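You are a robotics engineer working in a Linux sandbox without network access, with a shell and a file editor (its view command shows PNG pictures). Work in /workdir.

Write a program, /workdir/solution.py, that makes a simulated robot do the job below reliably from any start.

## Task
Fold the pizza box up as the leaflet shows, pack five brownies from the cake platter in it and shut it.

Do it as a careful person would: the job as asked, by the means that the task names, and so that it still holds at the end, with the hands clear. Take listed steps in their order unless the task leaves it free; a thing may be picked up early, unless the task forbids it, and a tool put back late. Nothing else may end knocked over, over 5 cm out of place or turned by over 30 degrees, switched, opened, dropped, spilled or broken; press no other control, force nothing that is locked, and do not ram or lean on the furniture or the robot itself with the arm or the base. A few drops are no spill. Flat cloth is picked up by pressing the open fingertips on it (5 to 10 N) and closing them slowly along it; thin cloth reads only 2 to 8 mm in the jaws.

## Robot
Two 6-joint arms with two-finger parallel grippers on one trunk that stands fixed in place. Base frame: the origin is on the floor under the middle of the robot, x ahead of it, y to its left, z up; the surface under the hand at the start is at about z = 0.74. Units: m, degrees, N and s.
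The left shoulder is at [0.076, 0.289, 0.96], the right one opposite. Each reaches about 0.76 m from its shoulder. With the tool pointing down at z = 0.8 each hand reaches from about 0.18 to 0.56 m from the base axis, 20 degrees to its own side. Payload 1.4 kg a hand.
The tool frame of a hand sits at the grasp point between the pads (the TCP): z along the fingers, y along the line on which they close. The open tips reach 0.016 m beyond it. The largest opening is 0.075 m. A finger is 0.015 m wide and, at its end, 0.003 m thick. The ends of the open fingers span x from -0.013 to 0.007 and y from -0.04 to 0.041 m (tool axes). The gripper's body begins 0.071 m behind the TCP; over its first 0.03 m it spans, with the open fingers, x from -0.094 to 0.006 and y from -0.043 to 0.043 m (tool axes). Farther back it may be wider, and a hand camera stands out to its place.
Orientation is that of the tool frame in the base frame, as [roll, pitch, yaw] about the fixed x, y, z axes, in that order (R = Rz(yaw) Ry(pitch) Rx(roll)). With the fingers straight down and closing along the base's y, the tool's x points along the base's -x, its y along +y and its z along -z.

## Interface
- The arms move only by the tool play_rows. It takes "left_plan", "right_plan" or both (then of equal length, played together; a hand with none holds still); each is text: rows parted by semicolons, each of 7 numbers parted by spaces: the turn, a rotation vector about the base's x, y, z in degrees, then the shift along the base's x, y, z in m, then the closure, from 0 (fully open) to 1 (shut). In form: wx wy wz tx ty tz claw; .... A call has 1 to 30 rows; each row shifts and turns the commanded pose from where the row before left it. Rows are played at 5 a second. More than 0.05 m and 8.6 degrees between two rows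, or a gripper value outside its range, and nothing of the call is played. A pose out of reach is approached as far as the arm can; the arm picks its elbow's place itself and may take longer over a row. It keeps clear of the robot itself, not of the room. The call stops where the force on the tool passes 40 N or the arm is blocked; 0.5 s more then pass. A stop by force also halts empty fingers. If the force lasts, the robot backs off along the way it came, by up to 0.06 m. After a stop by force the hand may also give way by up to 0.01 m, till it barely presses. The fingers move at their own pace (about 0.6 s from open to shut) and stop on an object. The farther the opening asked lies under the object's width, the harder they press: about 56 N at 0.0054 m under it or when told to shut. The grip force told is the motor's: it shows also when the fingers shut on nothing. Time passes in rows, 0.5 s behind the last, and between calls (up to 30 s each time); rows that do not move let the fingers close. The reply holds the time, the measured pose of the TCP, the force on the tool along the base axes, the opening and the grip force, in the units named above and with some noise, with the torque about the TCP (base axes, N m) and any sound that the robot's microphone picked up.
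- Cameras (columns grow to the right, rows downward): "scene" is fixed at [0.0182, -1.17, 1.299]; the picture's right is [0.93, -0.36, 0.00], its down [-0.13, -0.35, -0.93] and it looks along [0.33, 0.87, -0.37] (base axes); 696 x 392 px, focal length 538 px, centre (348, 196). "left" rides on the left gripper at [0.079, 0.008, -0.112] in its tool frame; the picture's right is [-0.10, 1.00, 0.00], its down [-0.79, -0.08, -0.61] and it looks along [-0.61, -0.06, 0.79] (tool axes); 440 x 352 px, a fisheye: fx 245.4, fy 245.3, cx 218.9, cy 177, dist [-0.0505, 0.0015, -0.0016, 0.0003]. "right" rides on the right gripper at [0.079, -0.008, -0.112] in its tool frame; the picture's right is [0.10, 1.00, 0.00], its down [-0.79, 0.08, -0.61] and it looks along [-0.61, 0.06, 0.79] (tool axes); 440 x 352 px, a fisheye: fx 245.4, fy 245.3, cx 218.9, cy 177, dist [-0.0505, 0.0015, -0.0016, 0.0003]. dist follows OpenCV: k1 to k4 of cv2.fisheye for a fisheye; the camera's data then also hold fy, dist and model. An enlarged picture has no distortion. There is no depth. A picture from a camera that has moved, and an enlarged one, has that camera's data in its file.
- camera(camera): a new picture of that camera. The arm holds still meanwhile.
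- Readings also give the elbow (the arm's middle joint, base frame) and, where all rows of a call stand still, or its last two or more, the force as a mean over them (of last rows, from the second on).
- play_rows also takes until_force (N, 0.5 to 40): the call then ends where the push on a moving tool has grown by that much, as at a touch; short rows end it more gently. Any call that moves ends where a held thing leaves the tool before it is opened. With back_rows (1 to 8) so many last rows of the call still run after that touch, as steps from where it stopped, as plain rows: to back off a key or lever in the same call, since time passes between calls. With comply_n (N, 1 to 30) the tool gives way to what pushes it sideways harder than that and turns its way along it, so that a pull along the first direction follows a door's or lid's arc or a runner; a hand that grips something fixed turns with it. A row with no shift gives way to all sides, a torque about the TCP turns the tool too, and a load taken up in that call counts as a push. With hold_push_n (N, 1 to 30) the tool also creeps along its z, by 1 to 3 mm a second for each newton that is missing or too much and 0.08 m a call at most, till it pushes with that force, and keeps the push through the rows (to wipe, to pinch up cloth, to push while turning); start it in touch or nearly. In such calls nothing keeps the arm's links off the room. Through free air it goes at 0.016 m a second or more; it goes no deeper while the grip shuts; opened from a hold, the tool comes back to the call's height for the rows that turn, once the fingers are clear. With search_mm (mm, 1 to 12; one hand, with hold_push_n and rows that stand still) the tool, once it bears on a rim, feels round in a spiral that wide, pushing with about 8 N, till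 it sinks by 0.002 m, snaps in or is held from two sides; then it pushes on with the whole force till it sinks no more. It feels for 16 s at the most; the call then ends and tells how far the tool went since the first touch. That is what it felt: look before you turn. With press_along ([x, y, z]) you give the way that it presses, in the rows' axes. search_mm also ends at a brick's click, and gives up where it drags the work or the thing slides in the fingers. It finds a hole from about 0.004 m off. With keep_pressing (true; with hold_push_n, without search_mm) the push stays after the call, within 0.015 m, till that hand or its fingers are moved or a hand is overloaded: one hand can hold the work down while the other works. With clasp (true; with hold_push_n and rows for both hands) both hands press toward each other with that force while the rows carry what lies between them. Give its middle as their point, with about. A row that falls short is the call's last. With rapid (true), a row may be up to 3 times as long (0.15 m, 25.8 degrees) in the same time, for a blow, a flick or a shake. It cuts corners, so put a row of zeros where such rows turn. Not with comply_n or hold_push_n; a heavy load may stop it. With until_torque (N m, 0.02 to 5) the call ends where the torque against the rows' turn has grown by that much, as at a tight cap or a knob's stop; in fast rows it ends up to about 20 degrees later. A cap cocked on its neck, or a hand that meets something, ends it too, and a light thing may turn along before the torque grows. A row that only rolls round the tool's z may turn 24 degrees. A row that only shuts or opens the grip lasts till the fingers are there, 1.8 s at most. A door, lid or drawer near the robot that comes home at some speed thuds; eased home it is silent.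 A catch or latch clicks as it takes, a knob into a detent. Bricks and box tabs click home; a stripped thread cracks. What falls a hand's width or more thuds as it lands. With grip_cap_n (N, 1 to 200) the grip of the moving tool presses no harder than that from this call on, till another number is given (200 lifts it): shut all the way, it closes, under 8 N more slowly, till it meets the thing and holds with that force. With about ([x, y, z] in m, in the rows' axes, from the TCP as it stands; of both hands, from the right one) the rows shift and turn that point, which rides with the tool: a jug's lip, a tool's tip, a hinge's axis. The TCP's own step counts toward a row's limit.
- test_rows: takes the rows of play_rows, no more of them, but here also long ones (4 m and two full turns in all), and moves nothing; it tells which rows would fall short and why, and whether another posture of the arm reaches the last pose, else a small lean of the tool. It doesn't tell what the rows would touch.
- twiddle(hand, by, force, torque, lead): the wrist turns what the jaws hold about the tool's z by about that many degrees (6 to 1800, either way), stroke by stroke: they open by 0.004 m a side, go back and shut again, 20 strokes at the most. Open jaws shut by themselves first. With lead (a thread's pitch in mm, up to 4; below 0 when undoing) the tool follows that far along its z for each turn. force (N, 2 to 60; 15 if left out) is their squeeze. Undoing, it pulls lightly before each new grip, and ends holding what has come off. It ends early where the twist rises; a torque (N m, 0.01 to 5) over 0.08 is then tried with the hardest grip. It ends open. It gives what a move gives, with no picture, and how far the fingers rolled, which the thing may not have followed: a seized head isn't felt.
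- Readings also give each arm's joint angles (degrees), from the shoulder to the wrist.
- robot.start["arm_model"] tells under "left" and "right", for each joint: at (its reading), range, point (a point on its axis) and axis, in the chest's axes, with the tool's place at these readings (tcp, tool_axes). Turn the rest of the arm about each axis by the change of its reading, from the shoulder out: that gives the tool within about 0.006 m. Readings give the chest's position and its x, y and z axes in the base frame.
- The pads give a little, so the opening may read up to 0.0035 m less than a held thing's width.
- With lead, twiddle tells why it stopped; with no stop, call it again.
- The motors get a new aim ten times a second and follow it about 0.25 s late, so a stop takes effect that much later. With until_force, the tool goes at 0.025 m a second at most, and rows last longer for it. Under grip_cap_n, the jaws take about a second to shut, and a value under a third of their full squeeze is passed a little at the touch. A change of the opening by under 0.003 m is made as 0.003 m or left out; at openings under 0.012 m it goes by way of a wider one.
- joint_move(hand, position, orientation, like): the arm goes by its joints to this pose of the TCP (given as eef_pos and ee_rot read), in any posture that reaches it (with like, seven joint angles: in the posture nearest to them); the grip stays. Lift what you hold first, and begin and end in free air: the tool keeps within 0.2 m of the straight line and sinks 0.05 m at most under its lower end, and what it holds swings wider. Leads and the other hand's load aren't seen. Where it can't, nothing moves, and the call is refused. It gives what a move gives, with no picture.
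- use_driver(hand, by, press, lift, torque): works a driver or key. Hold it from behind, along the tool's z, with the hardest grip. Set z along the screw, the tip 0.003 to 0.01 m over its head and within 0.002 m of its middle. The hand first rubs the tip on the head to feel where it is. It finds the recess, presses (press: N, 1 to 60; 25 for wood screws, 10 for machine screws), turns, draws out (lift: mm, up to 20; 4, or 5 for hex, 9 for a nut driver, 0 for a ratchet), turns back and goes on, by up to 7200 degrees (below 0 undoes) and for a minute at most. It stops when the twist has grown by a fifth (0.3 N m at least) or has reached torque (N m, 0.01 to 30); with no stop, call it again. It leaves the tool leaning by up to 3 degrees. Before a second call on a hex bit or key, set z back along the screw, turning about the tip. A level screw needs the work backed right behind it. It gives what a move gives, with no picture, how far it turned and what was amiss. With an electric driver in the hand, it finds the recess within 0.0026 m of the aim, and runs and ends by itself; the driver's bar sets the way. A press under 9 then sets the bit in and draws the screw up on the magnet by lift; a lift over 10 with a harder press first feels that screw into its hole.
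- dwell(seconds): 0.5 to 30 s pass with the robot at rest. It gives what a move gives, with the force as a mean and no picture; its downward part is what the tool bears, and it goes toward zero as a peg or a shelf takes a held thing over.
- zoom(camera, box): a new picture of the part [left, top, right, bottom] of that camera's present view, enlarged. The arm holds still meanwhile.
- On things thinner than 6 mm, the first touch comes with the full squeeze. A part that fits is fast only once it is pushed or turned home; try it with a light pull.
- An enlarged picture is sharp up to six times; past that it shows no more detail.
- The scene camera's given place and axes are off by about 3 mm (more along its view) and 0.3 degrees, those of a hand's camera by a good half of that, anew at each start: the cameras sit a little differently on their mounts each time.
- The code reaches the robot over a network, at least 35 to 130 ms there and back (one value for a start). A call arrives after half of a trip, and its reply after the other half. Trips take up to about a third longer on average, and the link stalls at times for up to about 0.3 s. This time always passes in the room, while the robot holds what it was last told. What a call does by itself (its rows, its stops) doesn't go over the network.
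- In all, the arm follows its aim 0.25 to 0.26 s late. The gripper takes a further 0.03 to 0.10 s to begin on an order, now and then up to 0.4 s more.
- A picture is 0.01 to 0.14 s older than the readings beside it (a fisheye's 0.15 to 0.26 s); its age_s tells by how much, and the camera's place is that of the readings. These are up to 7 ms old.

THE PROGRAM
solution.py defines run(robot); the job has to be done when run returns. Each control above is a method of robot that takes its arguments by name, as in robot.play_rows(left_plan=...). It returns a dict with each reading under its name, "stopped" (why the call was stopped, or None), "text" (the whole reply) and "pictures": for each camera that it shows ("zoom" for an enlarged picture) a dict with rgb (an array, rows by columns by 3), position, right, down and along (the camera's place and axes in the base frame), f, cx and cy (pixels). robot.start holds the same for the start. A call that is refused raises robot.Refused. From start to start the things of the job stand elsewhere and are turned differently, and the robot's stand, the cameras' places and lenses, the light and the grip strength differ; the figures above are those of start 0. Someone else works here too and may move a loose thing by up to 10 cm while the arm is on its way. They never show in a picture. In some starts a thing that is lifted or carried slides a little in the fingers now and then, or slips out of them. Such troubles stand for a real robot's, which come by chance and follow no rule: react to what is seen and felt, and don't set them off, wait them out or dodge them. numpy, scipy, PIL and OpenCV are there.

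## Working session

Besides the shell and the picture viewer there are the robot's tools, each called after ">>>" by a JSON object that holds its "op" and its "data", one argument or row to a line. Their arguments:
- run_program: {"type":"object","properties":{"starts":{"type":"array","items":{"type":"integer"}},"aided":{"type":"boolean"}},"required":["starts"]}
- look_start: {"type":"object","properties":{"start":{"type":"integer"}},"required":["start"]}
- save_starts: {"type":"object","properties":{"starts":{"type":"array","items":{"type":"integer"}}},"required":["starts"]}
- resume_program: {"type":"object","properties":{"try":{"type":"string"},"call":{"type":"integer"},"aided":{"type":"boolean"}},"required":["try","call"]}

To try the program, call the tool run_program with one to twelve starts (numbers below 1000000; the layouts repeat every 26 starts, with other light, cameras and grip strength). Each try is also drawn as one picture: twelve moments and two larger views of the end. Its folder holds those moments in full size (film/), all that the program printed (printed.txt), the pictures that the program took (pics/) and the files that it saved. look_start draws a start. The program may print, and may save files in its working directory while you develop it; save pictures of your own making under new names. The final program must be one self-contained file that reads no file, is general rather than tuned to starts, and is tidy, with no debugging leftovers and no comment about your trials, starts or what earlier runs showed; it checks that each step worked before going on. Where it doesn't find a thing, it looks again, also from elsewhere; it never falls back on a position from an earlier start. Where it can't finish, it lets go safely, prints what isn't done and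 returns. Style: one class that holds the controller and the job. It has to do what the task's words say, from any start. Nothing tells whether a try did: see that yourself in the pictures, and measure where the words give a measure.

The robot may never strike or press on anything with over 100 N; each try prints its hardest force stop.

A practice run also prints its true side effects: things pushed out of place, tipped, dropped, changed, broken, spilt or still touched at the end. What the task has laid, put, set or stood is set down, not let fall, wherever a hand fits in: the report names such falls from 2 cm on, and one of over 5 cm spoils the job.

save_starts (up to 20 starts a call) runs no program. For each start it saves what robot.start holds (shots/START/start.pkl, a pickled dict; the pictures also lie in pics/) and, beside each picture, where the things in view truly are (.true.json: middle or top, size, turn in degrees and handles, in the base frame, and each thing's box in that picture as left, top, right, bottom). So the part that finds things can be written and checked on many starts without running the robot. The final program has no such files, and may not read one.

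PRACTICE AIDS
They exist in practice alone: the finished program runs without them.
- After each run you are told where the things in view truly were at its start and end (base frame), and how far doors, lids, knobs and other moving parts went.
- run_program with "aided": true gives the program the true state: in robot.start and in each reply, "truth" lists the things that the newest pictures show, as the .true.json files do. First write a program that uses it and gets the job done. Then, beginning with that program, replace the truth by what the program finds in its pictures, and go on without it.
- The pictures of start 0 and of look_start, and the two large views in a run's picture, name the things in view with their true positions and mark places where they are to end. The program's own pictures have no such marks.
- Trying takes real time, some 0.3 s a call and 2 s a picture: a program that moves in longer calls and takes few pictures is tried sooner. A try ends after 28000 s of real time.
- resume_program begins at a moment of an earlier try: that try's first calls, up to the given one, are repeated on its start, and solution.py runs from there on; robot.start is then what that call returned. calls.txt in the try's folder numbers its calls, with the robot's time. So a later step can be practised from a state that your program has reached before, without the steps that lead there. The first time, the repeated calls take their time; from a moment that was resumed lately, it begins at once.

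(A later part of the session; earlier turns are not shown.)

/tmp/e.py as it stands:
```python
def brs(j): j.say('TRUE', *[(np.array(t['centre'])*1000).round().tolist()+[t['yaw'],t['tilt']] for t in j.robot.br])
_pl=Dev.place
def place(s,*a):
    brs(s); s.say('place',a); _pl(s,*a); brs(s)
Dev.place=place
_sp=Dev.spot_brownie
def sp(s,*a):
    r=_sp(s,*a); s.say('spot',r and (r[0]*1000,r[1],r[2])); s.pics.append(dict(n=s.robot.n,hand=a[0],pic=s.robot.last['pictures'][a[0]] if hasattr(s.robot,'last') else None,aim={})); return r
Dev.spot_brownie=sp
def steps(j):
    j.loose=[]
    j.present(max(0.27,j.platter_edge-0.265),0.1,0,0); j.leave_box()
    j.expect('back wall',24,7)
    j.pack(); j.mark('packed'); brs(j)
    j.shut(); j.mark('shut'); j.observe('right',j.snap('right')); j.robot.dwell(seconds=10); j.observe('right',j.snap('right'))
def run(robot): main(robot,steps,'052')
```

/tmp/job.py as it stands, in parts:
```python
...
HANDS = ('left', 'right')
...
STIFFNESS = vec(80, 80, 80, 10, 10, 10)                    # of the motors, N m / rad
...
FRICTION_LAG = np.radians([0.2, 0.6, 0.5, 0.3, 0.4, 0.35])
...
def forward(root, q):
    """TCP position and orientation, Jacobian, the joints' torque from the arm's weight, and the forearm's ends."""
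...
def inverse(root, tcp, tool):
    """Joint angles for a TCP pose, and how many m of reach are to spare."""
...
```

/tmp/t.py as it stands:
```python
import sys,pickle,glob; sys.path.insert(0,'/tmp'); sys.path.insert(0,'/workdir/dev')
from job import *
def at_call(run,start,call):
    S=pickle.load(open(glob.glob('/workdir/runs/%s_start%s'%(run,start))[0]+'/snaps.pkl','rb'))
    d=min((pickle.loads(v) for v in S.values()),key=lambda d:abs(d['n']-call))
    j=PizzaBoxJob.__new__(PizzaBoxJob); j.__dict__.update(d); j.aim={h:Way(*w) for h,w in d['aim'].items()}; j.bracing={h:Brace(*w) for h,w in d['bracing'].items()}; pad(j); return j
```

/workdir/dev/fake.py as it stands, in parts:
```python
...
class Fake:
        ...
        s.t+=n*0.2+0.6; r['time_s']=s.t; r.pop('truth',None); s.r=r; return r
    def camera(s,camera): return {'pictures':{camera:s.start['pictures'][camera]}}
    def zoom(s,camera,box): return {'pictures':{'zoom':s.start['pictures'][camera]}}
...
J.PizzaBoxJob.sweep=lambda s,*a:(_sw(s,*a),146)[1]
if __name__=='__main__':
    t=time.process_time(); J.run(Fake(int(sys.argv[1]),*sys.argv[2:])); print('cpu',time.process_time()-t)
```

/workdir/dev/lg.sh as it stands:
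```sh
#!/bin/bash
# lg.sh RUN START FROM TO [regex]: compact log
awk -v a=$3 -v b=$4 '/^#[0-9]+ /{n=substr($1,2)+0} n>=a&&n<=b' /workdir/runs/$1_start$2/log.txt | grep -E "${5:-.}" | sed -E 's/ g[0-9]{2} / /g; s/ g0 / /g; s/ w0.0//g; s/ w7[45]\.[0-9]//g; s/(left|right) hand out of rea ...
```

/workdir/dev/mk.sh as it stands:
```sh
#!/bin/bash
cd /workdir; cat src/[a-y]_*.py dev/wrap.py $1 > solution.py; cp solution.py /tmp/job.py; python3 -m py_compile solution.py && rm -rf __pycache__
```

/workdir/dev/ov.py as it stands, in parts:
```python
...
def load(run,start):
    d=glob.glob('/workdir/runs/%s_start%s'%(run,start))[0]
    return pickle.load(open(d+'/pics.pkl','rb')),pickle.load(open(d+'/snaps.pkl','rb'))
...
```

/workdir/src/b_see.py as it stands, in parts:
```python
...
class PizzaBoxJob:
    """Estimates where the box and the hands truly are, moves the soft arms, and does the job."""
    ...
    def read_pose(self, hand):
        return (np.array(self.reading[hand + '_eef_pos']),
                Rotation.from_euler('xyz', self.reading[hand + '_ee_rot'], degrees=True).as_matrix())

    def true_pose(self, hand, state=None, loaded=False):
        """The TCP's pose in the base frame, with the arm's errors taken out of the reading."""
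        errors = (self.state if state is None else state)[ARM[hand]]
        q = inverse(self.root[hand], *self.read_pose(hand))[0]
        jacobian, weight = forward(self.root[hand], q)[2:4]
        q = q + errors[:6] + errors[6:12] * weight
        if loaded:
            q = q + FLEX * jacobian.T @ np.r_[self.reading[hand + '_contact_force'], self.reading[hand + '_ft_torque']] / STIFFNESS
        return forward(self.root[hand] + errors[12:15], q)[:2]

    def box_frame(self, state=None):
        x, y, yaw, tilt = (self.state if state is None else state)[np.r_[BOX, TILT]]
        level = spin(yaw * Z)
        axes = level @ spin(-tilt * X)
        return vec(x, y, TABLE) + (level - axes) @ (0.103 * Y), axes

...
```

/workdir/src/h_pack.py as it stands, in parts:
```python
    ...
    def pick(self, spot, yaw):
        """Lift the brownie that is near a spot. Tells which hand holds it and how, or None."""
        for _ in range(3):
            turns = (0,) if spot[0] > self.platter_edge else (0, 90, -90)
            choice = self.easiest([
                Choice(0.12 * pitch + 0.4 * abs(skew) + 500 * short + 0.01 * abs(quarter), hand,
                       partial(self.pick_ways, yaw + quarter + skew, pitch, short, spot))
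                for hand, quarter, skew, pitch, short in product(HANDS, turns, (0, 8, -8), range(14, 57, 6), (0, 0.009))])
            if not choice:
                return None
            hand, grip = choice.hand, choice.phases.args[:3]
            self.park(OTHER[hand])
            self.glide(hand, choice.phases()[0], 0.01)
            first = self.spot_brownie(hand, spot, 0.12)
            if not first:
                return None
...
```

```bash
cd /workdir; sed -i 's/product(HANDS, turns, (0, 8, -8), range(14, 57, 6), (0, 0.009))/product(HANDS, turns, (0, 7, -7, 14, -14), range(8, 57, 6), (0, 0.009))/' src/h_pack.py
sed -i 's/max(0.27,j.platter_edge-0.265),0.1,0,0/max(0.29,j.platter_edge-0.274),0.12,0,0/' /tmp/e.py
cat >> dev/fake.py <<'E'
E
python3 - <<'E'
s=open('/workdir/dev/fake.py').read()
s=s.replace("if __name__","""LOOSE=[[0.55,y,0,0.9] for y in (-0.15,-0.07,0.005,0.08,0.16)]; PACK=[]
def fb(s,hand,picture,height,near,reach):
    A=np.array(LOOSE+PACK).reshape(-1,4); return A[np.all(np.abs(A[:,:2]-near)<=reach,1)]
J.PizzaBoxJob.find_brownies=fb; J.PizzaBoxJob.holds=lambda s,h:True
if hasattr(J.PizzaBoxJob,'place'):
    _p=J.PizzaBoxJob.place
    def pl(s,hand,a,b,slot):
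        LOOSE.pop(int(np.argmin([abs(l[1]-s.aim[hand].tcp[1]) for l in LOOSE]))); _p(s,hand,a,b,slot); o,ax=s.box_frame(); PACK.append([*(o+ax@[slot[0],slot[2],0])[:2],0,0.9])
    J.PizzaBoxJob.place=pl
if __name__""",1)
s=s.replace("def camera(s,camera): return {'pictures':{camera:s.start['pictures'][camera]}}","def camera(s,camera): return {'pictures':{camera:s.start['pictures'][camera]}}")
open('/workdir/dev/fake.py','w').write(s)
E
dev/mk.sh /tmp/e.py; python3 dev/fake.py 1 052 324; sed -E 's/ F[-0-9,]+//; s/ g0//' /tmp/dry/log.txt | cut -c1-110 | grep -v SEE | awk 'NR<48 || NR>150'
```

```text
GIVEUP only 0 brownies are in the box
MARK end #502 t802 IW=94 WT=86 FW=90 fFE=90 nFE=90 BW=25 L=-7 nBE=95 fBE=95 FL=97 fW=86 fS=89 nS=89 nW=86
cpu 1.750135977
resumed at call 324 t 574.1 574.1
#325 t576 present:1246  |l -8,77,43 w0.0 g56 
#326 t577 present:1246  |l -16,96,26 w0.0 g56 
#327 t579 present:1248  |l -21,119,4 w0.0 g56 
#328 t581 leave_box:1238  |l -16,97,76 w40.0 g56 
#329 t583 park:765  |r 10,-567,226 w75.0 g40 
#330 t584 seek_brow:1441  |l 65,-24,231 w75.0 g56 
#332 t586 seek_brow:1441  |l 71,-21,226 w75.0 g56 
#334 t588 park:765  |l 10,329,225 w75.0 g56 
#335 t591 seek_brow:1441  |r 62,-218,227 w75.0 g40 
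#337 t592 seek_brow:1441  |r 70,-220,224 w75.0 g40 
#339 t594 pick:1356  |r 259,-270,120 w70.0 g40 
spot (array([ 550., -150.,  747.]), np.float64(0.0), array([-0.9, -0. ,  1. ]))
#341 t596 pick:1363  |r 259,-270,50 w70.0 g40 
spot (array([ 550., -150.,  747.]), np.float64(0.0), array([-0.9, -0. ,  1. ]))
#343 t597 pick:1370  |r 259,-270,50 w70.0 g40 
#344 t598 pick:1371  |r 259,-270,10 w70.0 g40 
#345 t599 pick:1372  |r 259,-270,10 w0.0 g40 
#346 t601 pick:1376  |r 259,-270,85 w0.0 g40 
TRUE
place ('right', 14, 0, (0.04, -0.04, -0.058))
#347 t604 carry:1391  |r 39,-40,81 w0.0 g40 
#349 t606 place:1403  |r 39,-40,81 w0.0 g40 
#350 t607 place:1404  |r 39,-40,9 w0.0 g40 
#351 t608 place:1405  |r 39,-58,5 w0.0 g40 
#352 t610 place:1406  |r 39,-58,6 w62.0 g40 
#353 t611 place:1407  |r 39,-58,86 w62.0 g40 
TRUE
#354 t613 look_in:1425  |r -0,-33,191 w75.0 g40 
inside [] []
#356 t615 pick:1356  |r 259,-190,120 w70.0 g40 
spot (array([550., -70., 747.]), np.float64(0.0), array([-0.9, -0.3,  1. ]))
#358 t616 pick:1363  |r 259,-190,50 w70.0 g40 
spot (array([550., -70., 747.]), np.float64(0.0), array([-0.9, -0.2,  1. ]))
#360 t617 pick:1370  |r 259,-190,50 w70.0 g40 
#361 t619 pick:1371  |r 259,-190,10 w70.0 g40 
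#362 t620 pick:1372  |r 259,-190,10 w0.0 g40 
#363 t622 pick:1376  |r 259,-190,85 w0.0 g40 
TRUE
place ('right', 20, 0, (0.04, -0.04, -0.058))
#364 t625 carry:1391  |r 39,-40,81 w0.0 g40 
#366 t626 place:1403  |r 39,-40,81 w0.0 g40 
#367 t628 place:1404  |r 39,-40,9 w0.0 g40 
#368 t629 place:1405  |r 39,-58,5 w0.0 g40 
#369 t630 place:1406  |r 39,-58,6 w62.0 g40 
#370 t632 place:1407  |r 39,-58,86 w62.0 g40 
TRUE
#468 t754 park:765  |r 10,-569,224 w75.0 g40 
#469 t757 pick:1356  |l 263,-117,127 w70.0 g56 
spot (array([550.,   5., 747.]), np.float64(0.0), array([-0.9,  0.6,  1. ]))
#471 t758 pick:1363  |l 263,-118,57 w70.0 g56 
spot (array([550.,   5., 747.]), np.float64(0.0), array([-0.9,  0.6,  1. ]))
#473 t759 pick:1370  |l 263,-118,57 w70.0 g56 
#474 t761 pick:1371  |l 263,-118,17 w70.0 g56 
#475 t762 pick:1372  |l 263,-118,17 w0.0 g56 
#476 t763 pick:1376  |l 263,-117,92 w0.0 g56 
TRUE
place ('left', 32, 0, (0.04, -0.04, -0.058))
#477 t769 carry:1391  |l 42,-43,86 w0.0 g56 
#479 t770 place:1403  |l 42,-43,86 w0.0 g56 
#480 t771 place:1404  |l 42,-43,14 w0.0 g56 
#481 t773 place:1405  |l 42,-61,10 w0.0 g56 
#482 t774 place:1406  |l 42,-61,11 w62.0 g56 
#483 t775 place:1407  |l 42,-61,91 w62.0 g56 
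TRUE
#484 t778 look_in:1425  |l 1,-2,195 w75.0 g56 
inside [] []
#486 t781 pick:1356  |l 262,-42,124 w70.0 g56 
spot (array([550.,  80., 747.]), np.float64(0.0), array([-0.9,  0.4,  1. ]))
#488 t782 pick:1363  |l 262,-42,54 w70.0 g56 
spot (array([550.,  80., 747.]), np.float64(0.0), array([-0.9,  0.4,  1. ]))
#490 t783 pick:1370  |l 262,-42,54 w70.0 g56 
#491 t785 pick:1371  |l 263,-42,14 w70.0 g56 
#492 t786 pick:1372  |l 263,-42,14 w0.0 g56 
#493 t787 pick:1376  |l 262,-42,89 w0.0 g56 
TRUE
place ('left', 20, 0, (0.04, -0.04, -0.058))
#494 t793 carry:1391  |l 42,-43,86 w0.0 g56 
#496 t794 place:1403  |l 42,-43,86 w0.0 g56 
#497 t795 place:1404  |l 42,-43,14 w0.0 g56 
#498 t797 place:1405  |l 42,-61,10 w0.0 g56 
#499 t798 place:1406  |l 42,-61,11 w62.0 g56 
#500 t799 place:1407  |l 42,-61,91 w62.0 g56 
TRUE
#501 t802 look_in:1425  |l 1,-2,195 w75.0 g56 
inside [] []
GIVEUP only 0 brownies are in the box
MARK end #502 t802 IW=94 WT=86 FW=90 fFE=90 nFE=90 BW=25 L=-7 nBE=95 fBE=95 FL=97 fW=86 fS=89 nS=89 nW=86
```

```bash
cd /workdir; sed -i 's/    _p=J.PizzaBoxJob.place/    _p=J.Dev.place/; s/    J.PizzaBoxJob.place=pl/    J.Dev.place=pl/' dev/fake.py; python3 dev/fake.py 1 052 324; sed -E 's/ F[-0-9,]+//; s/ g[0-9]+//' /tmp/dry/log.txt | cut -c1-110 | grep -v SEE | tail -32
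```

```text
MARK packed #424 t700 IW=94 WT=86 FW=90 fFE=90 nFE=90 BW=25 L=-7 nBE=95 fBE=95 FL=97 fW=86 fS=89 nS=89 nW=86
MARK risen #433 t716 IW=94 WT=86 FW=90 fFE=90 nFE=90 BW=25 L=-7 nBE=95 fBE=95 FL=97 fW=86 fS=89 nS=89 nW=86
MARK backstop #437 t723 IW=94 WT=86 FW=90 fFE=90 nFE=90 BW=25 L=-7 nBE=95 fBE=95 FL=97 fW=86 fS=89 nS=89 nW=86
MARK home #444 t732 IW=94 WT=86 FW=90 fFE=90 nFE=90 BW=25 L=-7 nBE=95 fBE=95 FL=97 fW=86 fS=89 nS=89 nW=86
MARK pressed #446 t738 IW=94 WT=86 FW=90 fFE=90 nFE=90 BW=25 L=-7 nBE=95 fBE=95 FL=97 fW=86 fS=89 nS=89 nW=86
MARK shut #447 t743 IW=94 WT=86 FW=90 fFE=90 nFE=90 BW=25 L=-7 nBE=95 fBE=95 FL=97 fW=86 fS=89 nS=89 nW=86
MARK end #450 t743 IW=94 WT=86 FW=90 fFE=90 nFE=90 BW=25 L=-7 nBE=95 fBE=95 FL=97 fW=86 fS=89 nS=89 nW=86
cpu 1.326023036
 [0. 9.]]
MARK packed #424 t700 IW=94 WT=86 FW=90 fFE=90 nFE=90 BW=25 L=-7 nBE=95 fBE=95 FL=97 fW=86 fS=89 nS=89 nW=86
TRUE
shut (0.025, 12)
#425 t702 take_box:1230  |l -16,97,101 w30.0 
#427 t703 take_box:1232  |l -16,97,66 w30.0 
#428 t704 take_box:1233  |l -16,97,29 w30.0 
#429 t705 take_box:1234  |l -16,97,29 w0.0 
#430 t706 shut:1495  |l -20,116,17 w0.0 
#431 t708 shut:1498  |r 25,-413,215 w0.0 
#432 t711 shut:1499  |r 25,-309,66 w0.0 
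#433 t716 shut:1500  |r 23,-58,183 w0.0 
MARK risen #433 t716 IW=94 WT=86 FW=90 fFE=90 nFE=90 BW=25 L=-7 nBE=95 fBE=95 FL=97 fW=86 fS=89 nS=89 nW=86
#434 t718 shut:1502  |r 24,-83,190 w0.0 
#435 t720 leave_box:1238  |l -16,97,76 w30.0 
#436 t722 shut:1504  |l -16,110,29 w0.0 
#437 t723 shut:1505  |l -16,104,29 w0.0 
MARK backstop #437 t723 IW=94 WT=86 FW=90 fFE=90 nFE=90 BW=25 L=-7 nBE=95 fBE=95 FL=97 fW=86 fS=89 nS=89 nW=86
#438 t725 shut:1508  |r 22,-40,158 w0.0 
#439 t726 shut:1508  |r 21,-24,130 w0.0 
#440 t727 shut:1508  |r 20,-18,102 w0.0 
#441 t729 shut:1508  |r 20,-11,88 w0.0 
#442 t730 shut:1508  |r 19,-15,72 w0.0 
#443 t731 shut:1508  |r 16,-19,41 w0.0 
#444 t732 shut:1508  |r 8,-36,24 w0.0 
MARK home #444 t732 IW=94 WT=86 FW=90 fFE=90 nFE=90 BW=25 L=-7 nBE=95 fBE=95 FL=97 fW=86 fS=89 nS=89 nW=86
#445 t734 shut:1512  |l -17,228,151 w0.0 
#446 t738 shut:1513  |r 1,12,-9 w0.0 
MARK pressed #446 t738 IW=94 WT=86 FW=90 fFE=90 nFE=90 BW=25 L=-7 nBE=95 fBE=95 FL=97 fW=86 fS=89 nS=89 nW=86
#447 t743 shut:1515  |r 24,69,176 w0.0 
MARK shut #447 t743 IW=94 WT=86 FW=90 fFE=90 nFE=90 BW=25 L=-7 nBE=95 fBE=95 FL=97 fW=86 fS=89 nS=89 nW=86
MARK end #450 t743 IW=94 WT=86 FW=90 fFE=90 nFE=90 BW=25 L=-7 nBE=95 fBE=95 FL=97 fW=86 fS=89 nS=89 nW=86
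```

>>> {"op": "resume_program", "data": {
  "try": "052_start1",
  "call": 324,
  "aided": true
}}

```text
start 1: the program ran to its end; ended at 858 s after 196 calls; force stops 0; side effects: none; picture: runs/053_start1/film.png
truly, at the start (base frame, m): pizza box middle [0.325, -0.022, 0.741], turned 175.0 degrees; brownie middle [0.565, 0.005, 0.757], turned -91.0 degrees; pizza box inside top [0.325, -0.024, 0.743], turned 175.0 degrees; brownie middle [0.564, 0.083, 0.757], turned -92.0 degrees; brownie middle [0.566, -0.072, 0.757], turned -88.0 degrees; brownie middle [0.566, 0.16, 0.757], turned -87.0 degrees; brownie middle [0.565, -0.15, 0.757], turned -87.0 degrees; pizza box inner wall middle [0.341, 0.162, 0.741], turned to 0.0 degrees (shut 90.0, open 0.0); pizza box wall top middle [0.338, 0.133, 0.741], turned to -0.0 degrees (shut 90.0, open 0.0); pizza box front wall middle [0.336, 0.105, 0.741], turned to -0.0 degrees (shut 90.0, open 0.0); pizza box left front ear middle [0.457, 0.094, 0.741], turned to -0.0 degrees (shut 90.0, open 0.0); pizza box right front ear middle [0.214, 0.115, 0.741], turned to -0.0 degrees (shut 90.0, open 0.0); pizza box back wall middle [0.314, -0.149, 0.741], turned to -0.0 degrees (shut 90.0, open 0.0); pizza box lid middle [0.304, -0.27, 0.741], turned to 0.0 degrees (shut 90.0, open 0.0); pizza box right back ear middle [0.193, -0.138, 0.741], turned to 0.0 degrees (shut 90.0, open 0.0); pizza box left back ear middle [0.436, -0.159, 0.741], turned to 0.0 degrees (shut 90.0, open 0.0)
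truly, at the end (base frame, m): pizza box middle [0.304, 0.176, 0.741], turned -178.0 degrees; brownie middle [0.342, 0.114, 0.753], turned 3.0 degrees; pizza box inside top [0.304, 0.174, 0.743], turned -178.0 degrees; brownie middle [0.266, 0.124, 0.753], turned 3.0 degrees; brownie middle [0.347, 0.176, 0.753], turned -178.0 degrees; brownie middle [0.343, 0.225, 0.753], turned -178.0 degrees; brownie middle [0.266, 0.173, 0.753], turned -178.0 degrees; pizza box wall top middle [0.3, 0.274, 0.793], turned to 84.0 degrees (shut 90.0, open 0.0); pizza box lid middle [0.304, 0.171, 0.789], turned to 91.5 degrees (shut 90.0, open 0.0); pizza box front wall middle [0.3, 0.277, 0.767], turned to 89.5 degrees (shut 90.0, open 0.0); pizza box inner wall middle [0.3, 0.27, 0.768], turned to 95.2 degrees (shut 90.0, open 0.0); pizza box lid flap middle [0.3, 0.263, 0.765], turned to 98.9 degrees (shut 90.0, open 0.0); pizza box right front ear middle [0.233, 0.271, 0.767], turned to 89.6 degrees (shut 90.0, open 0.0); pizza box left lid wing middle [0.397, 0.178, 0.769], turned to 88.0 degrees (shut 90.0, open 0.0); pizza box left side middle [0.401, 0.18, 0.767], turned to 89.6 degrees (shut 90.0, open 0.0); pizza box back wall middle [0.309, 0.074, 0.767], turned to 90.6 degrees (shut 90.0, open 0.0)
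truly, parts that move: pizza box inner wall turns from 90 (shut) to 0 (open) degrees: 0 at the start, 0 to 95.7 on the way, 95.2 at the end; pizza box wall top turns from 90 (shut) to 0 (open) degrees: -0 at the start, -0 to 87.2 on the way, 84 at the end; pizza box front wall turns from 90 (shut) to 0 (open) degrees: -0 at the start, -0 to 90.4 on the way, 89.5 at the end; pizza box left front ear turns from 90 (shut) to 0 (open) degrees: -0 at the start, -0 to -0 on the way, -0 at the end; pizza box right front ear turns from 90 (shut) to 0 (open) degrees: -0 at the start, -0 to 90 on the way, 89.6 at the end; pizza box back wall turns from 90 (shut) to 0 (open) degrees: -0 at the start, -0 to 90.6 on the way, 90.6 at the end; pizza box lid turns from 90 (shut) to 0 (open) degrees: 0 at the start, -13.7 to 91.7 on the way, 91.5 at the end; pizza box right back ear turns from 90 (shut) to 0 (open) degrees: 0 at the start, 0 to 95.5 on the way, 95.3 at the end
MARK packed #491 t799 IW=95 WT=84 FW=90 fFE=90 nFE=90 BW=24 L=-11 nBE=95 fBE=95 FL=99 fW=86 fS=89 nS=89 nW=85
MARK risen #503 t820 IW=95 WT=85 FW=90 fFE=90 nFE=90 BW=24 L=17 nBE=95 fBE=95 FL=99 fW=86 fS=89 nS=89 nW=85
MARK backstop #507 t826 IW=95 WT=84 FW=90 fFE=90 nFE=90 BW=24 L=11 nBE=95 fBE=95 FL=99 fW=86 fS=89 nS=89 nW=85
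MARK home #514 t836 IW=95 WT=84 FW=90 fFE=90 nFE=90 BW=90 L=92 nBE=95 fBE=95 FL=99 fW=88 fS=90 nS=89 nW=87
MARK pressed #516 t841 IW=95 WT=84 FW=90 fFE=90 nFE=90 BW=91 L=92 nBE=95 fBE=94 FL=99 fW=88 fS=90 nS=89 nW=88
MARK shut #517 t846 IW=95 WT=84 FW=90 fFE=90 nFE=90 BW=91 L=92 nBE=95 fBE=94 FL=99 fW=88 fS=90 nS=89 nW=88
MARK end #520 t858 IW=95 WT=84 FW=90 fFE=90 nFE=90 BW=91 L=92 nBE=95 fBE=94 FL=99 fW=88 fS=90 nS=89 nW=88
```

```bash
cd /workdir; grep -n -E "TRUE|spot|place |inside|^ \[" runs/053_start1/log.txt | cut -c1-200 | sed 's/array//g; s/np.float64//g' | head -60; W=150 dev/lg.sh 053 1 492 520
```

```text
13:spot (([ 559.3, -153.5,  747. ]), (0.0), ([-0.6, -0.1,  1. ]))
16:spot (([ 552.1, -153.6,  747. ]), (0.0), ([-0.8, -0.1,  1. ]))
23:TRUE [560.0, -153.0, 824.0, -90.0, 1] [564.0, 83.0, 757.0, -92.0, 0] [566.0, -72.0, 757.0, -88.0, 0] [566.0, 160.0, 757.0, -87.0, 0] [565.0, 5.0, 757.0, -91.0, 0]
24:place ('right', 14, 0, (0.04, -0.04, -0.058))
34:TRUE [338.0, 57.0, 753.0, 1.0, 0] [564.0, 83.0, 757.0, -92.0, 0] [566.0, -72.0, 757.0, -88.0, 0] [566.0, 160.0, 757.0, -87.0, 0] [565.0, 5.0, 757.0, -91.0, 0]
37:inside [[ 34.9 -64.1]] [[0.  9.1]]
39:spot (([549.9, -77. , 747. ]), (0.0), ([-0.7, -0.1,  1. ]))
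43:spot (([546.4, -74.9, 747. ]), (0.0), ([-1.2, -0.1,  1. ]))
48:TRUE [338.0, 57.0, 753.0, 1.0, 0] [562.0, -74.0, 821.0, -89.0, 1] [566.0, 160.0, 757.0, -87.0, 0] [564.0, 83.0, 757.0, -92.0, 0] [565.0, 5.0, 757.0, -91.0, 0]
49:place ('right', 26, 0, (-0.04, -0.04, -0.058))
59:TRUE [338.0, 57.0, 753.0, 1.0, 0] [262.0, 69.0, 753.0, 1.0, 0] [566.0, 160.0, 757.0, -87.0, 0] [564.0, 83.0, 757.0, -92.0, 0] [565.0, 5.0, 757.0, -91.0, 0]
62:inside [[-40.7 -51.2]
63: [ 35.1 -62.8]] [[0.  9.1]
64: [0.  9.1]]
67:spot (([554.6,   1.7, 747. ]), (0.0), ([-0.8,  0. ,  1. ]))
69:spot (([551.6,   3.1, 747. ]), (0.0), ([-1.4,  0.1,  1. ]))
75:TRUE [338.0, 57.0, 753.0, 1.0, 0] [262.0, 69.0, 753.0, 1.0, 0] [562.0, 8.0, 824.0, -90.0, 1] [566.0, 160.0, 757.0, -87.0, 0] [564.0, 83.0, 757.0, -92.0, 0]
76:place ('left', 32, 0, (0.04, 0.018, -0.005))
84:TRUE [338.0, 57.0, 753.0, 1.0, 0] [262.0, 69.0, 753.0, 1.0, 0] [345.0, 123.0, 753.0, -180.0, 0] [566.0, 160.0, 757.0, -87.0, 0] [564.0, 83.0, 757.0, -92.0, 0]
87:inside [[ 42.2   5.6]
88: [-40.  -47.3]
89: [ 35.5 -60.4]] [[0.  9.1]
90: [0.  8.8]
91: [0.  8.8]]
93:spot (([552.9,  80.5, 747. ]), (0.0), ([-0.7, -0. ,  1. ]))
95:spot (([551.9,  80.3, 747. ]), (0.0), ([-1.2,  0.1,  1. ]))
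101:spot (([542.5,  80.8, 745.6]), (0.0), ([-0.7,  0. ,  1. ]))
103:spot (([542.7,  79.6, 745.6]), (0.0), ([-1.2,  0.1,  1. ]))
112:spot (([544.4,  77.7, 746.1]), (0.0), ([-0.7,  0. ,  1. ]))
116:spot (([545.3,  78.8, 746.1]), (0.0), ([-1. ,  0.1,  1. ]))
124:inside [[-41.7 -48.1]
125: [ 42.4   4.2]
126: [ 34.3 -60.5]] [[0.  9.2]
127: [0.  9.1]
128: [0.  9. ]]
130:spot (([555., 159., 747.]), (0.0), ([-0.6,  0. ,  1. ]))
132:spot (([555.4, 158.6, 747. ]), (0.0), ([-1. ,  0.1,  1. ]))
137:TRUE [338.0, 57.0, 753.0, 1.0, 0] [262.0, 69.0, 753.0, 1.0, 0] [345.0, 123.0, 753.0, -180.0, 0] [554.0, 83.0, 757.0, -89.0, 0] [564.0, 162.0, 825.0, -89.0, 1]
138:place ('left', 20, 0, (-0.04, 0.018, -0.005))
147:TRUE [338.0, 57.0, 753.0, 1.0, 0] [262.0, 69.0, 753.0, 1.0, 0] [345.0, 123.0, 753.0, -180.0, 0] [554.0, 83.0, 757.0, -89.0, 0] [264.0, 118.0, 753.0, -179.0, 0]
150:inside [[ 42.    5.2]
151: [ 35.1 -61. ]
152: [-38.    2.7]
153: [-40.1 -48.4]] [[0.  8.9]
154: [0.  8.8]
155: [0.  7.8]
156: [0.  7.8]]
164:spot (([540.5,  80.7, 747. ]), (0.0), ([-0.7, -0. ,  1. ]))
168:spot (([543.1,  80.7, 747. ]), (0.0), ([-1. ,  0.1,  1. ]))
175:spot (([539.2,  81.4, 751. ]), (0.0), ([-0.6,  0. ,  1. ]))
177:spot (([538.1,  80.3, 751. ]), (0.0), ([-1. ,  0.1,  1. ]))
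184:TRUE [338.0, 57.0, 753.0, 1.0, 0] [262.0, 69.0, 753.0, 1.0, 0] [345.0, 123.0, 753.0, -180.0, 0] [555.0, 84.0, 827.0, -89.0, 0] [264.0, 118.0, 753.0, -179.0, 0]
185:place ('left', 20, 0, (0.04, 0.056, 0.048))
194:TRUE [338.0, 57.0, 753.0, 1.0, 0] [262.0, 69.0, 753.0, 1.0, 0] [345.0, 119.0, 753.0, -179.0, 0] [343.0, 167.0, 753.0, -179.0, 0] [264.0, 118.0, 753.0, -179.0, 0]
197:inside [[ 34.9 -61. ]
198: [ 42.   -0.8]
199: [-40.1 -48.6]
200: [-38.1   2.7]
201: [ 40.1  49.1]] [[0.  9.1]
202: [0.  7.9]
#492 take_box |l -15,95,100 w48.1 F-1,-1,0 
#493 take_box SEE l ok 0.61 122 est 290,120,0.1 FW~90(90)±1 WT~75(84)±4 IW~94(95)±5 BW~19(24)±1 L~-5(-11)±1 FL~99(99)±2 fS~88(89)±1 fFE~84(90)±1 fBE~9
#494 take_box |l -16,98,66 w30.0 F1,0,1 
#495 take_box |l -18,98,27 w30.0 F-1,0,1 
#496 take_box B302,121,0.0 |l -19,98,26 w8.6 F0,0,3 
#497 shut |l -17,98,26 w8.6 F2,-3,12 
#498 shut |r 5,-469,177 w54.3 F1,-0,1 OOR 4 0.003
#499 shut |r 7,-463,176 w42.1 F-0,1,1 OOR 4 0.005
#500 shut |r 7,-459,175 w24.0 F-0,1,0 OOR 4 0.007
#501 shut B302,124,1.0 L=-14 |r 20,-315,51 F-1,-0,-0 
#502 shut |r 24,-314,47 F-0,-0,-1 
#503 shut L=17 |r 27,-59,182 F-1,-2,1 
MARK risen #503 IW=95 WT=85 FW=90 fFE=90 nFE=90 BW=24 L=17 nBE=95 fBE=95 FL=99 fW=86 fS=89 nS=89 nW=85
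#504 shut L=12 |r 26,-83,188 F-0,1,0 
#505 leave_box |l -17,99,73 w29.7 F1,0,-1 
#506 shut |l -15,113,26 F-1,1,1 
#507 shut |l -17,108,26 F1,1,0 
MARK backstop #507 IW=95 WT=84 FW=90 fFE=90 nFE=90 BW=24 L=11 nBE=95 fBE=95 FL=99 fW=86 fS=89 nS=89 nW=85
#508 shut L=28 |r 26,-41,160 F-2,-2,2 
#509 shut B302,123,1.0 L=43 |r 26,-21,137 F-1,-1,1 
#510 shut L=56 nW=87 |r 28,-11,113 F-0,-2,2 
#511 shut L=65 BW=91 |r 26,-5,97 F-2,-2,1 
#512 shut L=73 fW=87 |r 27,-6,82 F-1,-1,1 
#513 shut L=89 |r 26,-5,56 F-1,-1,2 
#514 shut L=92 |r 26,-5,54 F0,0,5 
MARK home #514 IW=95 WT=84 FW=90 fFE=90 nFE=90 BW=90 L=92 nBE=95 fBE=95 FL=99 fW=88 fS=90 nS=89 nW=87
#515 shut nW=88 |l -17,229,151 F0,-0,-0 
#516 shut B304,176,2.0 |r 29,55,55 F1,-1,16 
MARK pressed #516 IW=95 WT=84 FW=90 fFE=90 nFE=90 BW=91 L=92 nBE=95 fBE=94 FL=99 fW=88 fS=90 nS=89 nW=88
#517 shut |r 27,66,176 F-1,-4,-2 
MARK shut #517 IW=95 WT=84 FW=90 fFE=90 nFE=90 BW=91 L=92 nBE=95 fBE=94 FL=99 fW=88 fS=90 nS=89 nW=88
#518 steps SEE r FAIL 0.06 14 anew est 290,120,0.1 FW~90(90)±1 WT~75(84)±4 IW~94(95)±5 BW~19(91)±1 L~-5(92)±1 FL~99(99)±2 fS~88(90)±1 fFE~84(90)±1 fBE
#520 steps SEE r FAIL 0.07 17 anew est 290,120,0.1 FW~90(90)±1 WT~75(84)±4 IW~94(95)±5 BW~19(91)±1 L~-5(92)±1 FL~99(99)±2 fS~88(90)±1 fFE~84(90)±1 fBE
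MARK end #520 IW=95 WT=84 FW=90 fFE=90 nFE=90 BW=91 L=92 nBE=95 fBE=94 FL=99 fW=88 fS=90 nS=89 nW=88
```

View /workdir/runs/053_start1/film.png

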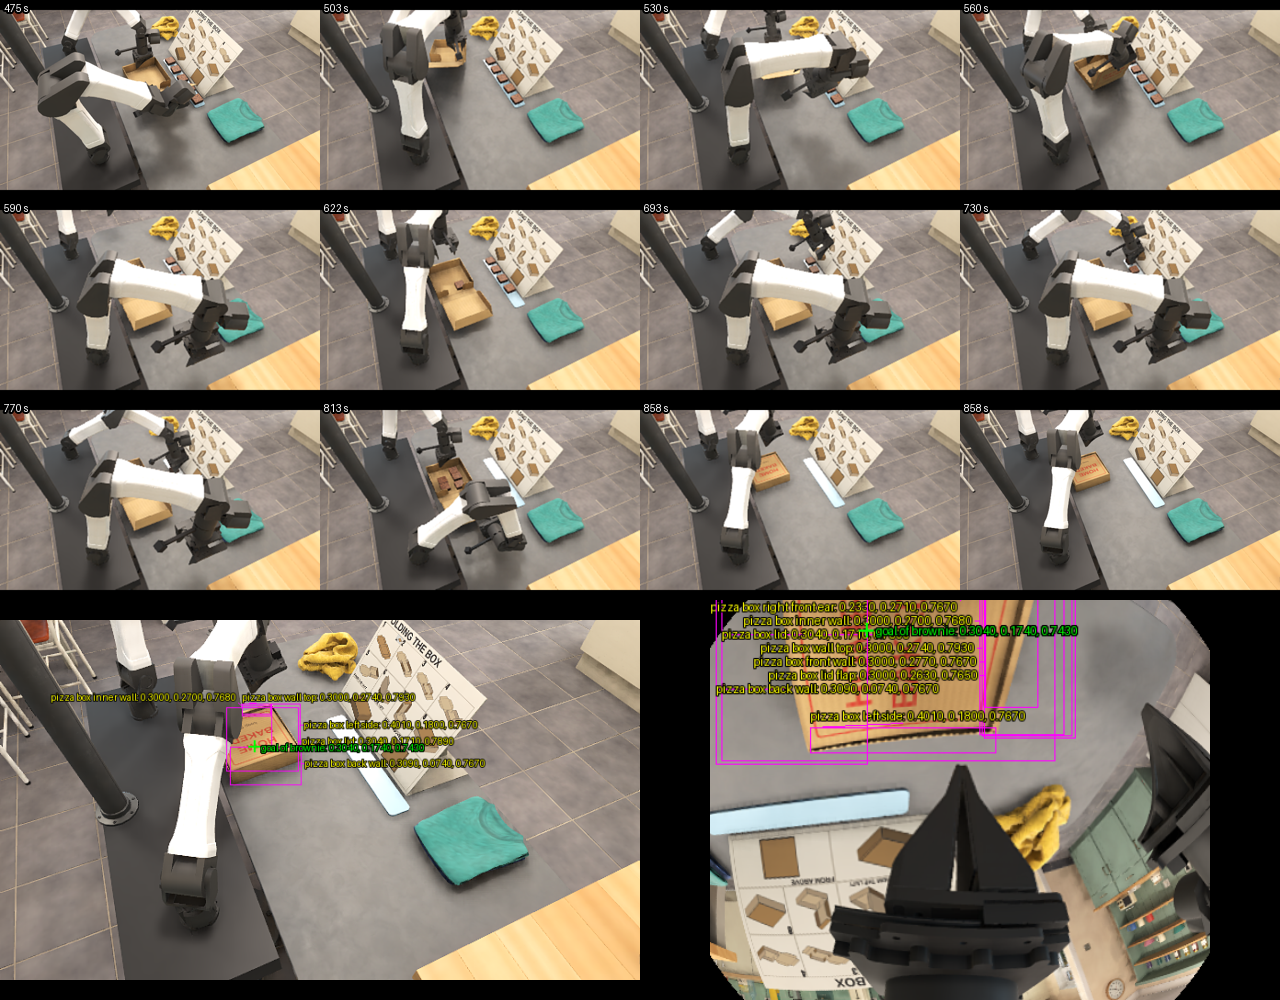

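```bash
cd /workdir; sed -n '10,22p;92,122p;160,183p' runs/053_start1/log.txt | cut -c1-130 | sed 's/array//g; s/np.float64//g; s/ t[0-9]* / /'; grep -n -i -E "click|heard|thud" runs/053_start1/calls.txt | tail -5; tail -12 runs/053_start1/calls.txt | cut -c1-200
```

```text
#335 seek_brow:1441  |r 63,-219,226 w74.5 g0 F1,0,0 
#337 seek_brow:1441  |r 68,-220,225 w74.5 g0 F-3,-2,-0 
#339 pick:1356  |r 262,-276,111 w71.6 g0 F3,1,1 
spot (([ 559.3, -153.5,  747. ]), (0.0), ([-0.6, -0.1,  1. ]))
#341 pick:1363  |r 272,-272,62 w71.6 g0 F1,0,1 
#342 pick:1363  |r 266,-275,48 w71.6 g0 F-1,0,-0 
spot (([ 552.1, -153.6,  747. ]), (0.0), ([-0.8, -0.1,  1. ]))
#344 pick:1370  |r 271,-272,43 w71.6 g0 F-4,-2,0 
#345 pick:1370  |r 265,-275,36 w71.6 g0 F1,-0,-1 
#346 pick:1370  |r 267,-273,40 w71.6 g0 F0,0,0 
#347 pick:1371  |r 270,-272,7 w71.6 g0 F-0,0,0 
#348 pick:1372  |r 269,-274,7 w41.3 g3 F-1,-1,1 
#349 pick:1376  |r 267,-274,75 w41.3 g4 F-0,-1,-1 
#401 pick:1356  |l 262,-44,123 w71.0 g0 F-1,1,0 
spot (([552.9,  80.5, 747. ]), (0.0), ([-0.7, -0. ,  1. ]))
#403 pick:1363  |l 262,-40,52 w71.0 g0 F1,-0,0 
spot (([551.9,  80.3, 747. ]), (0.0), ([-1.2,  0.1,  1. ]))
#405 pick:1370  |l 263,-36,50 w71.0 g0 F-1,0,1 
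#406 pick:1371  |l 265,-39,11 w70.7 g0 F-0,-0,3 
#407 pick:1372  |l 266,-39,11 w44.0 g2 F-0,0,3 
#408 pick:1376  |l 260,-36,75 w40.5 g4 F-1,2,-2 
#409 pick:1356  |l 265,-38,118 w69.7 g0 F2,-1,-1  heard: thud
spot (([542.5,  80.8, 745.6]), (0.0), ([-0.7,  0. ,  1. ]))
#411 pick:1363  |l 254,-36,50 w69.7 g0 F1,0,1 
spot (([542.7,  79.6, 745.6]), (0.0), ([-1.2,  0.1,  1. ]))
#413 pick:1370  |l 249,-37,49 w69.7 g0 F-1,2,-0 
#414 pick:1371  |l 251,-39,12 w69.7 g0 F-0,-1,0 
#415 pick:1372  |l 251,-39,10 w38.6 g7 F-1,1,1 
#416 pick:1374  |l 252,-38,11 w69.9 g0 F-0,2,3 
#417 pick:1376  |l 250,-38,81 w72.9 g0 F-0,-0,-1 
#418 pick:1356  |l 251,-41,131 w68.9 g0 F0,-0,0 
#419 pick:1356  |l 249,-36,108 w68.9 g0 F-3,1,-1 
#420 pick:1356  |l 252,-40,115 w68.9 g0 F1,-1,-1 
spot (([544.4,  77.7, 746.1]), (0.0), ([-0.7,  0. ,  1. ]))
#422 pick:1363  |l 255,-40,59 w68.9 g0 F0,-1,0 
#423 pick:1363  |l 253,-39,44 w68.9 g0 F-0,0,-0 
#424 pick:1363  |l 254,-41,51 w68.9 g0 F0,0,-0 
spot (([545.3,  78.8, 746.1]), (0.0), ([-1. ,  0.1,  1. ]))
#426 pick:1370  |l 255,-38,51 w68.9 g0 F1,-0,0 
#427 pick:1371  |l 253,-39,10 w68.9 g0 F-0,1,-0 
#428 pick:1372  |l 252,-39,9 w44.8 g3 F-2,1,0 
#430 pick:1376  |l 254,-41,79 w17.5 g0 F1,-1,-0 
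#430 pick:1376  |l 254,-41,79 w17.5 g0 F1,-1,-0 
#431 look_in:1425  |l 2,-4,189 w74.8 g0 F2,-1,0 
#456 seek_brow:1441  |r 61,-213,227 w75.1 g0 F1,1,0 
#458 seek_brow:1441  |r 68,-219,223 w75.1 g0 F-2,-2,-1 
#460 park:765  |r 10,-570,224 w75.1 g0 F1,-1,-0 
#461 pick:1356  |l 241,-50,128 w69.1 g0 F-0,0,0 
spot (([540.5,  80.7, 747. ]), (0.0), ([-0.7, -0. ,  1. ]))
#463 pick:1363  |l 252,-36,46 w69.1 g0 F-0,-1,0 
#464 pick:1363  |l 247,-36,41 w69.1 g0 F2,-0,-0 
#465 pick:1363  |l 250,-36,55 w69.1 g0 F-0,1,-1 
spot (([543.1,  80.7, 747. ]), (0.0), ([-1. ,  0.1,  1. ]))
#467 pick:1370  |l 248,-36,55 w69.1 g0 F-0,1,-0 
#468 pick:1371  |l 249,-36,17 w69.1 g0 F-1,1,1 
#469 pick:1372  |l 249,-38,16 w39.7 g5 F1,-0,2 
#470 pick:1374  |l 249,-37,15 w69.7 g0 F1,-1,-0 
#471 pick:1376  |l 248,-37,87 w72.6 g0 F-1,-1,-1 
#472 pick:1356  |l 252,-39,129 w69.7 g0 F-0,-1,0 
spot (([539.2,  81.4, 751. ]), (0.0), ([-0.6,  0. ,  1. ]))
#474 pick:1363  |l 248,-35,56 w69.7 g0 F0,-1,-0 
spot (([538.1,  80.3, 751. ]), (0.0), ([-1. ,  0.1,  1. ]))
#476 pick:1370  |l 245,-36,48 w69.7 g0 F-1,1,0 
#477 pick:1370  |l 251,-38,55 w69.7 g0 F-1,1,1 
#478 pick:1370  |l 248,-37,52 w69.7 g0 F0,1,-1 
#479 pick:1371  |l 248,-37,13 w69.7 g0 F1,-1,0 
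#480 pick:1372  |l 246,-37,11 w42.4 g2 F0,-0,1 
#481 pick:1376  |l 247,-37,81 w42.4 g3 F0,0,-2 
509 829.4 s play_rows
510 830.8 s play_rows
511 831.9 s play_rows
512 833.1 s play_rows
513 834.4 s play_rows
514 835.6 s play_rows
515 837.6 s play_rows
516 841.3 s play_rows
517 845.9 s play_rows
518 846.0 s camera
519 857.5 s dwell
520 857.6 s camera
```

```bash
cd /tmp; cat > /tmp/u.py <<'E'
from t import *
np.set_printoptions(precision=2,suppress=True,linewidth=200)
for run,st in (('036',1),('036',4),('036',6),('036',13),('036',20),('053',1)):
    S=pickle.load(open('/workdir/runs/%s_start%s/snaps.pkl'%(run,st),'rb'))
    for h in HANDS:
        A=[];L=[];last=None
        for t in sorted(S):
            d=pickle.loads(S[t]); r=d['reading']
            if h in d.get('bracing',{}) or np.any(d['aim'][h][3]) or d['aim'][h][0][2]<0.79: continue
            if last is not None and np.linalg.norm(np.subtract(r[h+'_eef_pos'],last))<0.002: continue
            last=r[h+'_eef_pos']
            q=inverse(d['root'][h],np.array(last),Rotation.from_euler('xyz',r[h+'_ee_rot'],degrees=True).as_matrix())[0]
            J=forward(d['root'][h],q)[2]
            A.append(np.degrees(-J.T@np.r_[r[h+'_contact_force'],r[h+'_ft_torque']]/STIFFNESS)); L.append(d['lag'][h]/FRICTION_LAG)
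        A,L=np.array(A),np.array(L); ok=np.abs(A).max(1)<4; A,L=A[ok],L[ok]
        fit=np.array([np.polyfit(L[:,k],A[:,k],1) for k in range(6)])
        print(run,st,h[0],len(A),'bias',fit[:,1],'lag',fit[:,0],'res',(A-fit[:,1]-fit[:,0]*L).std(0))
E
python3 u.py
```

```text
036 1 l 27 bias [-0.   -0.05 -0.   -0.2   0.04 -0.09] lag [ 0.01 -0.    0.2  -0.29  0.1   0.19] res [0.11 0.18 0.23 1.64 0.4  0.22]
036 1 r 26 bias [ 0.04 -0.06  0.    0.1  -0.34  0.12] lag [ 0.05  0.01  0.19 -0.23  0.32  0.18] res [0.14 0.18 0.22 1.5  0.52 0.29]
036 4 l 33 bias [ 0.02 -0.02  0.07  0.18 -0.11 -0.02] lag [ 0.01 -0.02  0.25 -0.58  0.06  0.13] res [0.14 0.2  0.22 1.76 0.51 0.27]
036 4 r 22 bias [-0.   -0.09  0.04  0.19 -0.07  0.09] lag [-0.04  0.09  0.21 -0.15  0.31 -0.02] res [0.14 0.2  0.19 1.5  0.46 0.22]
036 6 l 45 bias [ 0.   -0.06 -0.04  0.1   0.14 -0.08] lag [ 0.02  0.08  0.13 -0.32 -0.01  0.08] res [0.1  0.13 0.16 1.05 0.49 0.21]
036 6 r 48 bias [ 0.02 -0.08  0.01  0.33 -0.07  0.03] lag [-0.01  0.01  0.19 -0.78  0.09  0.15] res [0.15 0.15 0.2  1.51 0.55 0.2 ]
036 13 l 37 bias [-0.02 -0.09 -0.01 -0.52  0.04  0.06] lag [ 0.05 -0.02  0.26  0.22  0.2   0.06] res [0.09 0.18 0.17 1.71 0.36 0.28]
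036 13 r 24 bias [ 0.01 -0.08  0.02  0.41 -0.07  0.06] lag [ 0.04  0.07  0.23 -0.6   0.15  0.16] res [0.14 0.2  0.18 1.69 0.44 0.25]
036 20 l 45 bias [-0.01 -0.08 -0.   -0.08  0.06 -0.07] lag [ 0.04 -0.07  0.24 -0.32  0.13  0.13] res [0.13 0.19 0.24 1.77 0.46 0.26]
036 20 r 30 bias [ 0.   -0.03  0.03 -0.24 -0.07  0.1 ] lag [ 0.05  0.03  0.19 -0.2   0.24  0.12] res [0.12 0.15 0.13 1.15 0.48 0.16]
053 1 l 59 bias [-0.01 -0.04 -0.02  0.07  0.02 -0.04] lag [ 0.07  0.06  0.2  -0.42 -0.04  0.03] res [0.17 0.22 0.21 1.54 0.53 0.25]
053 1 r 34 bias [-0.   -0.06 -0.05  0.1  -0.07  0.07] lag [ 0.    0.04  0.24 -1.06  0.08  0.09] res [0.16 0.24 0.2  1.25 0.55 0.24]
```

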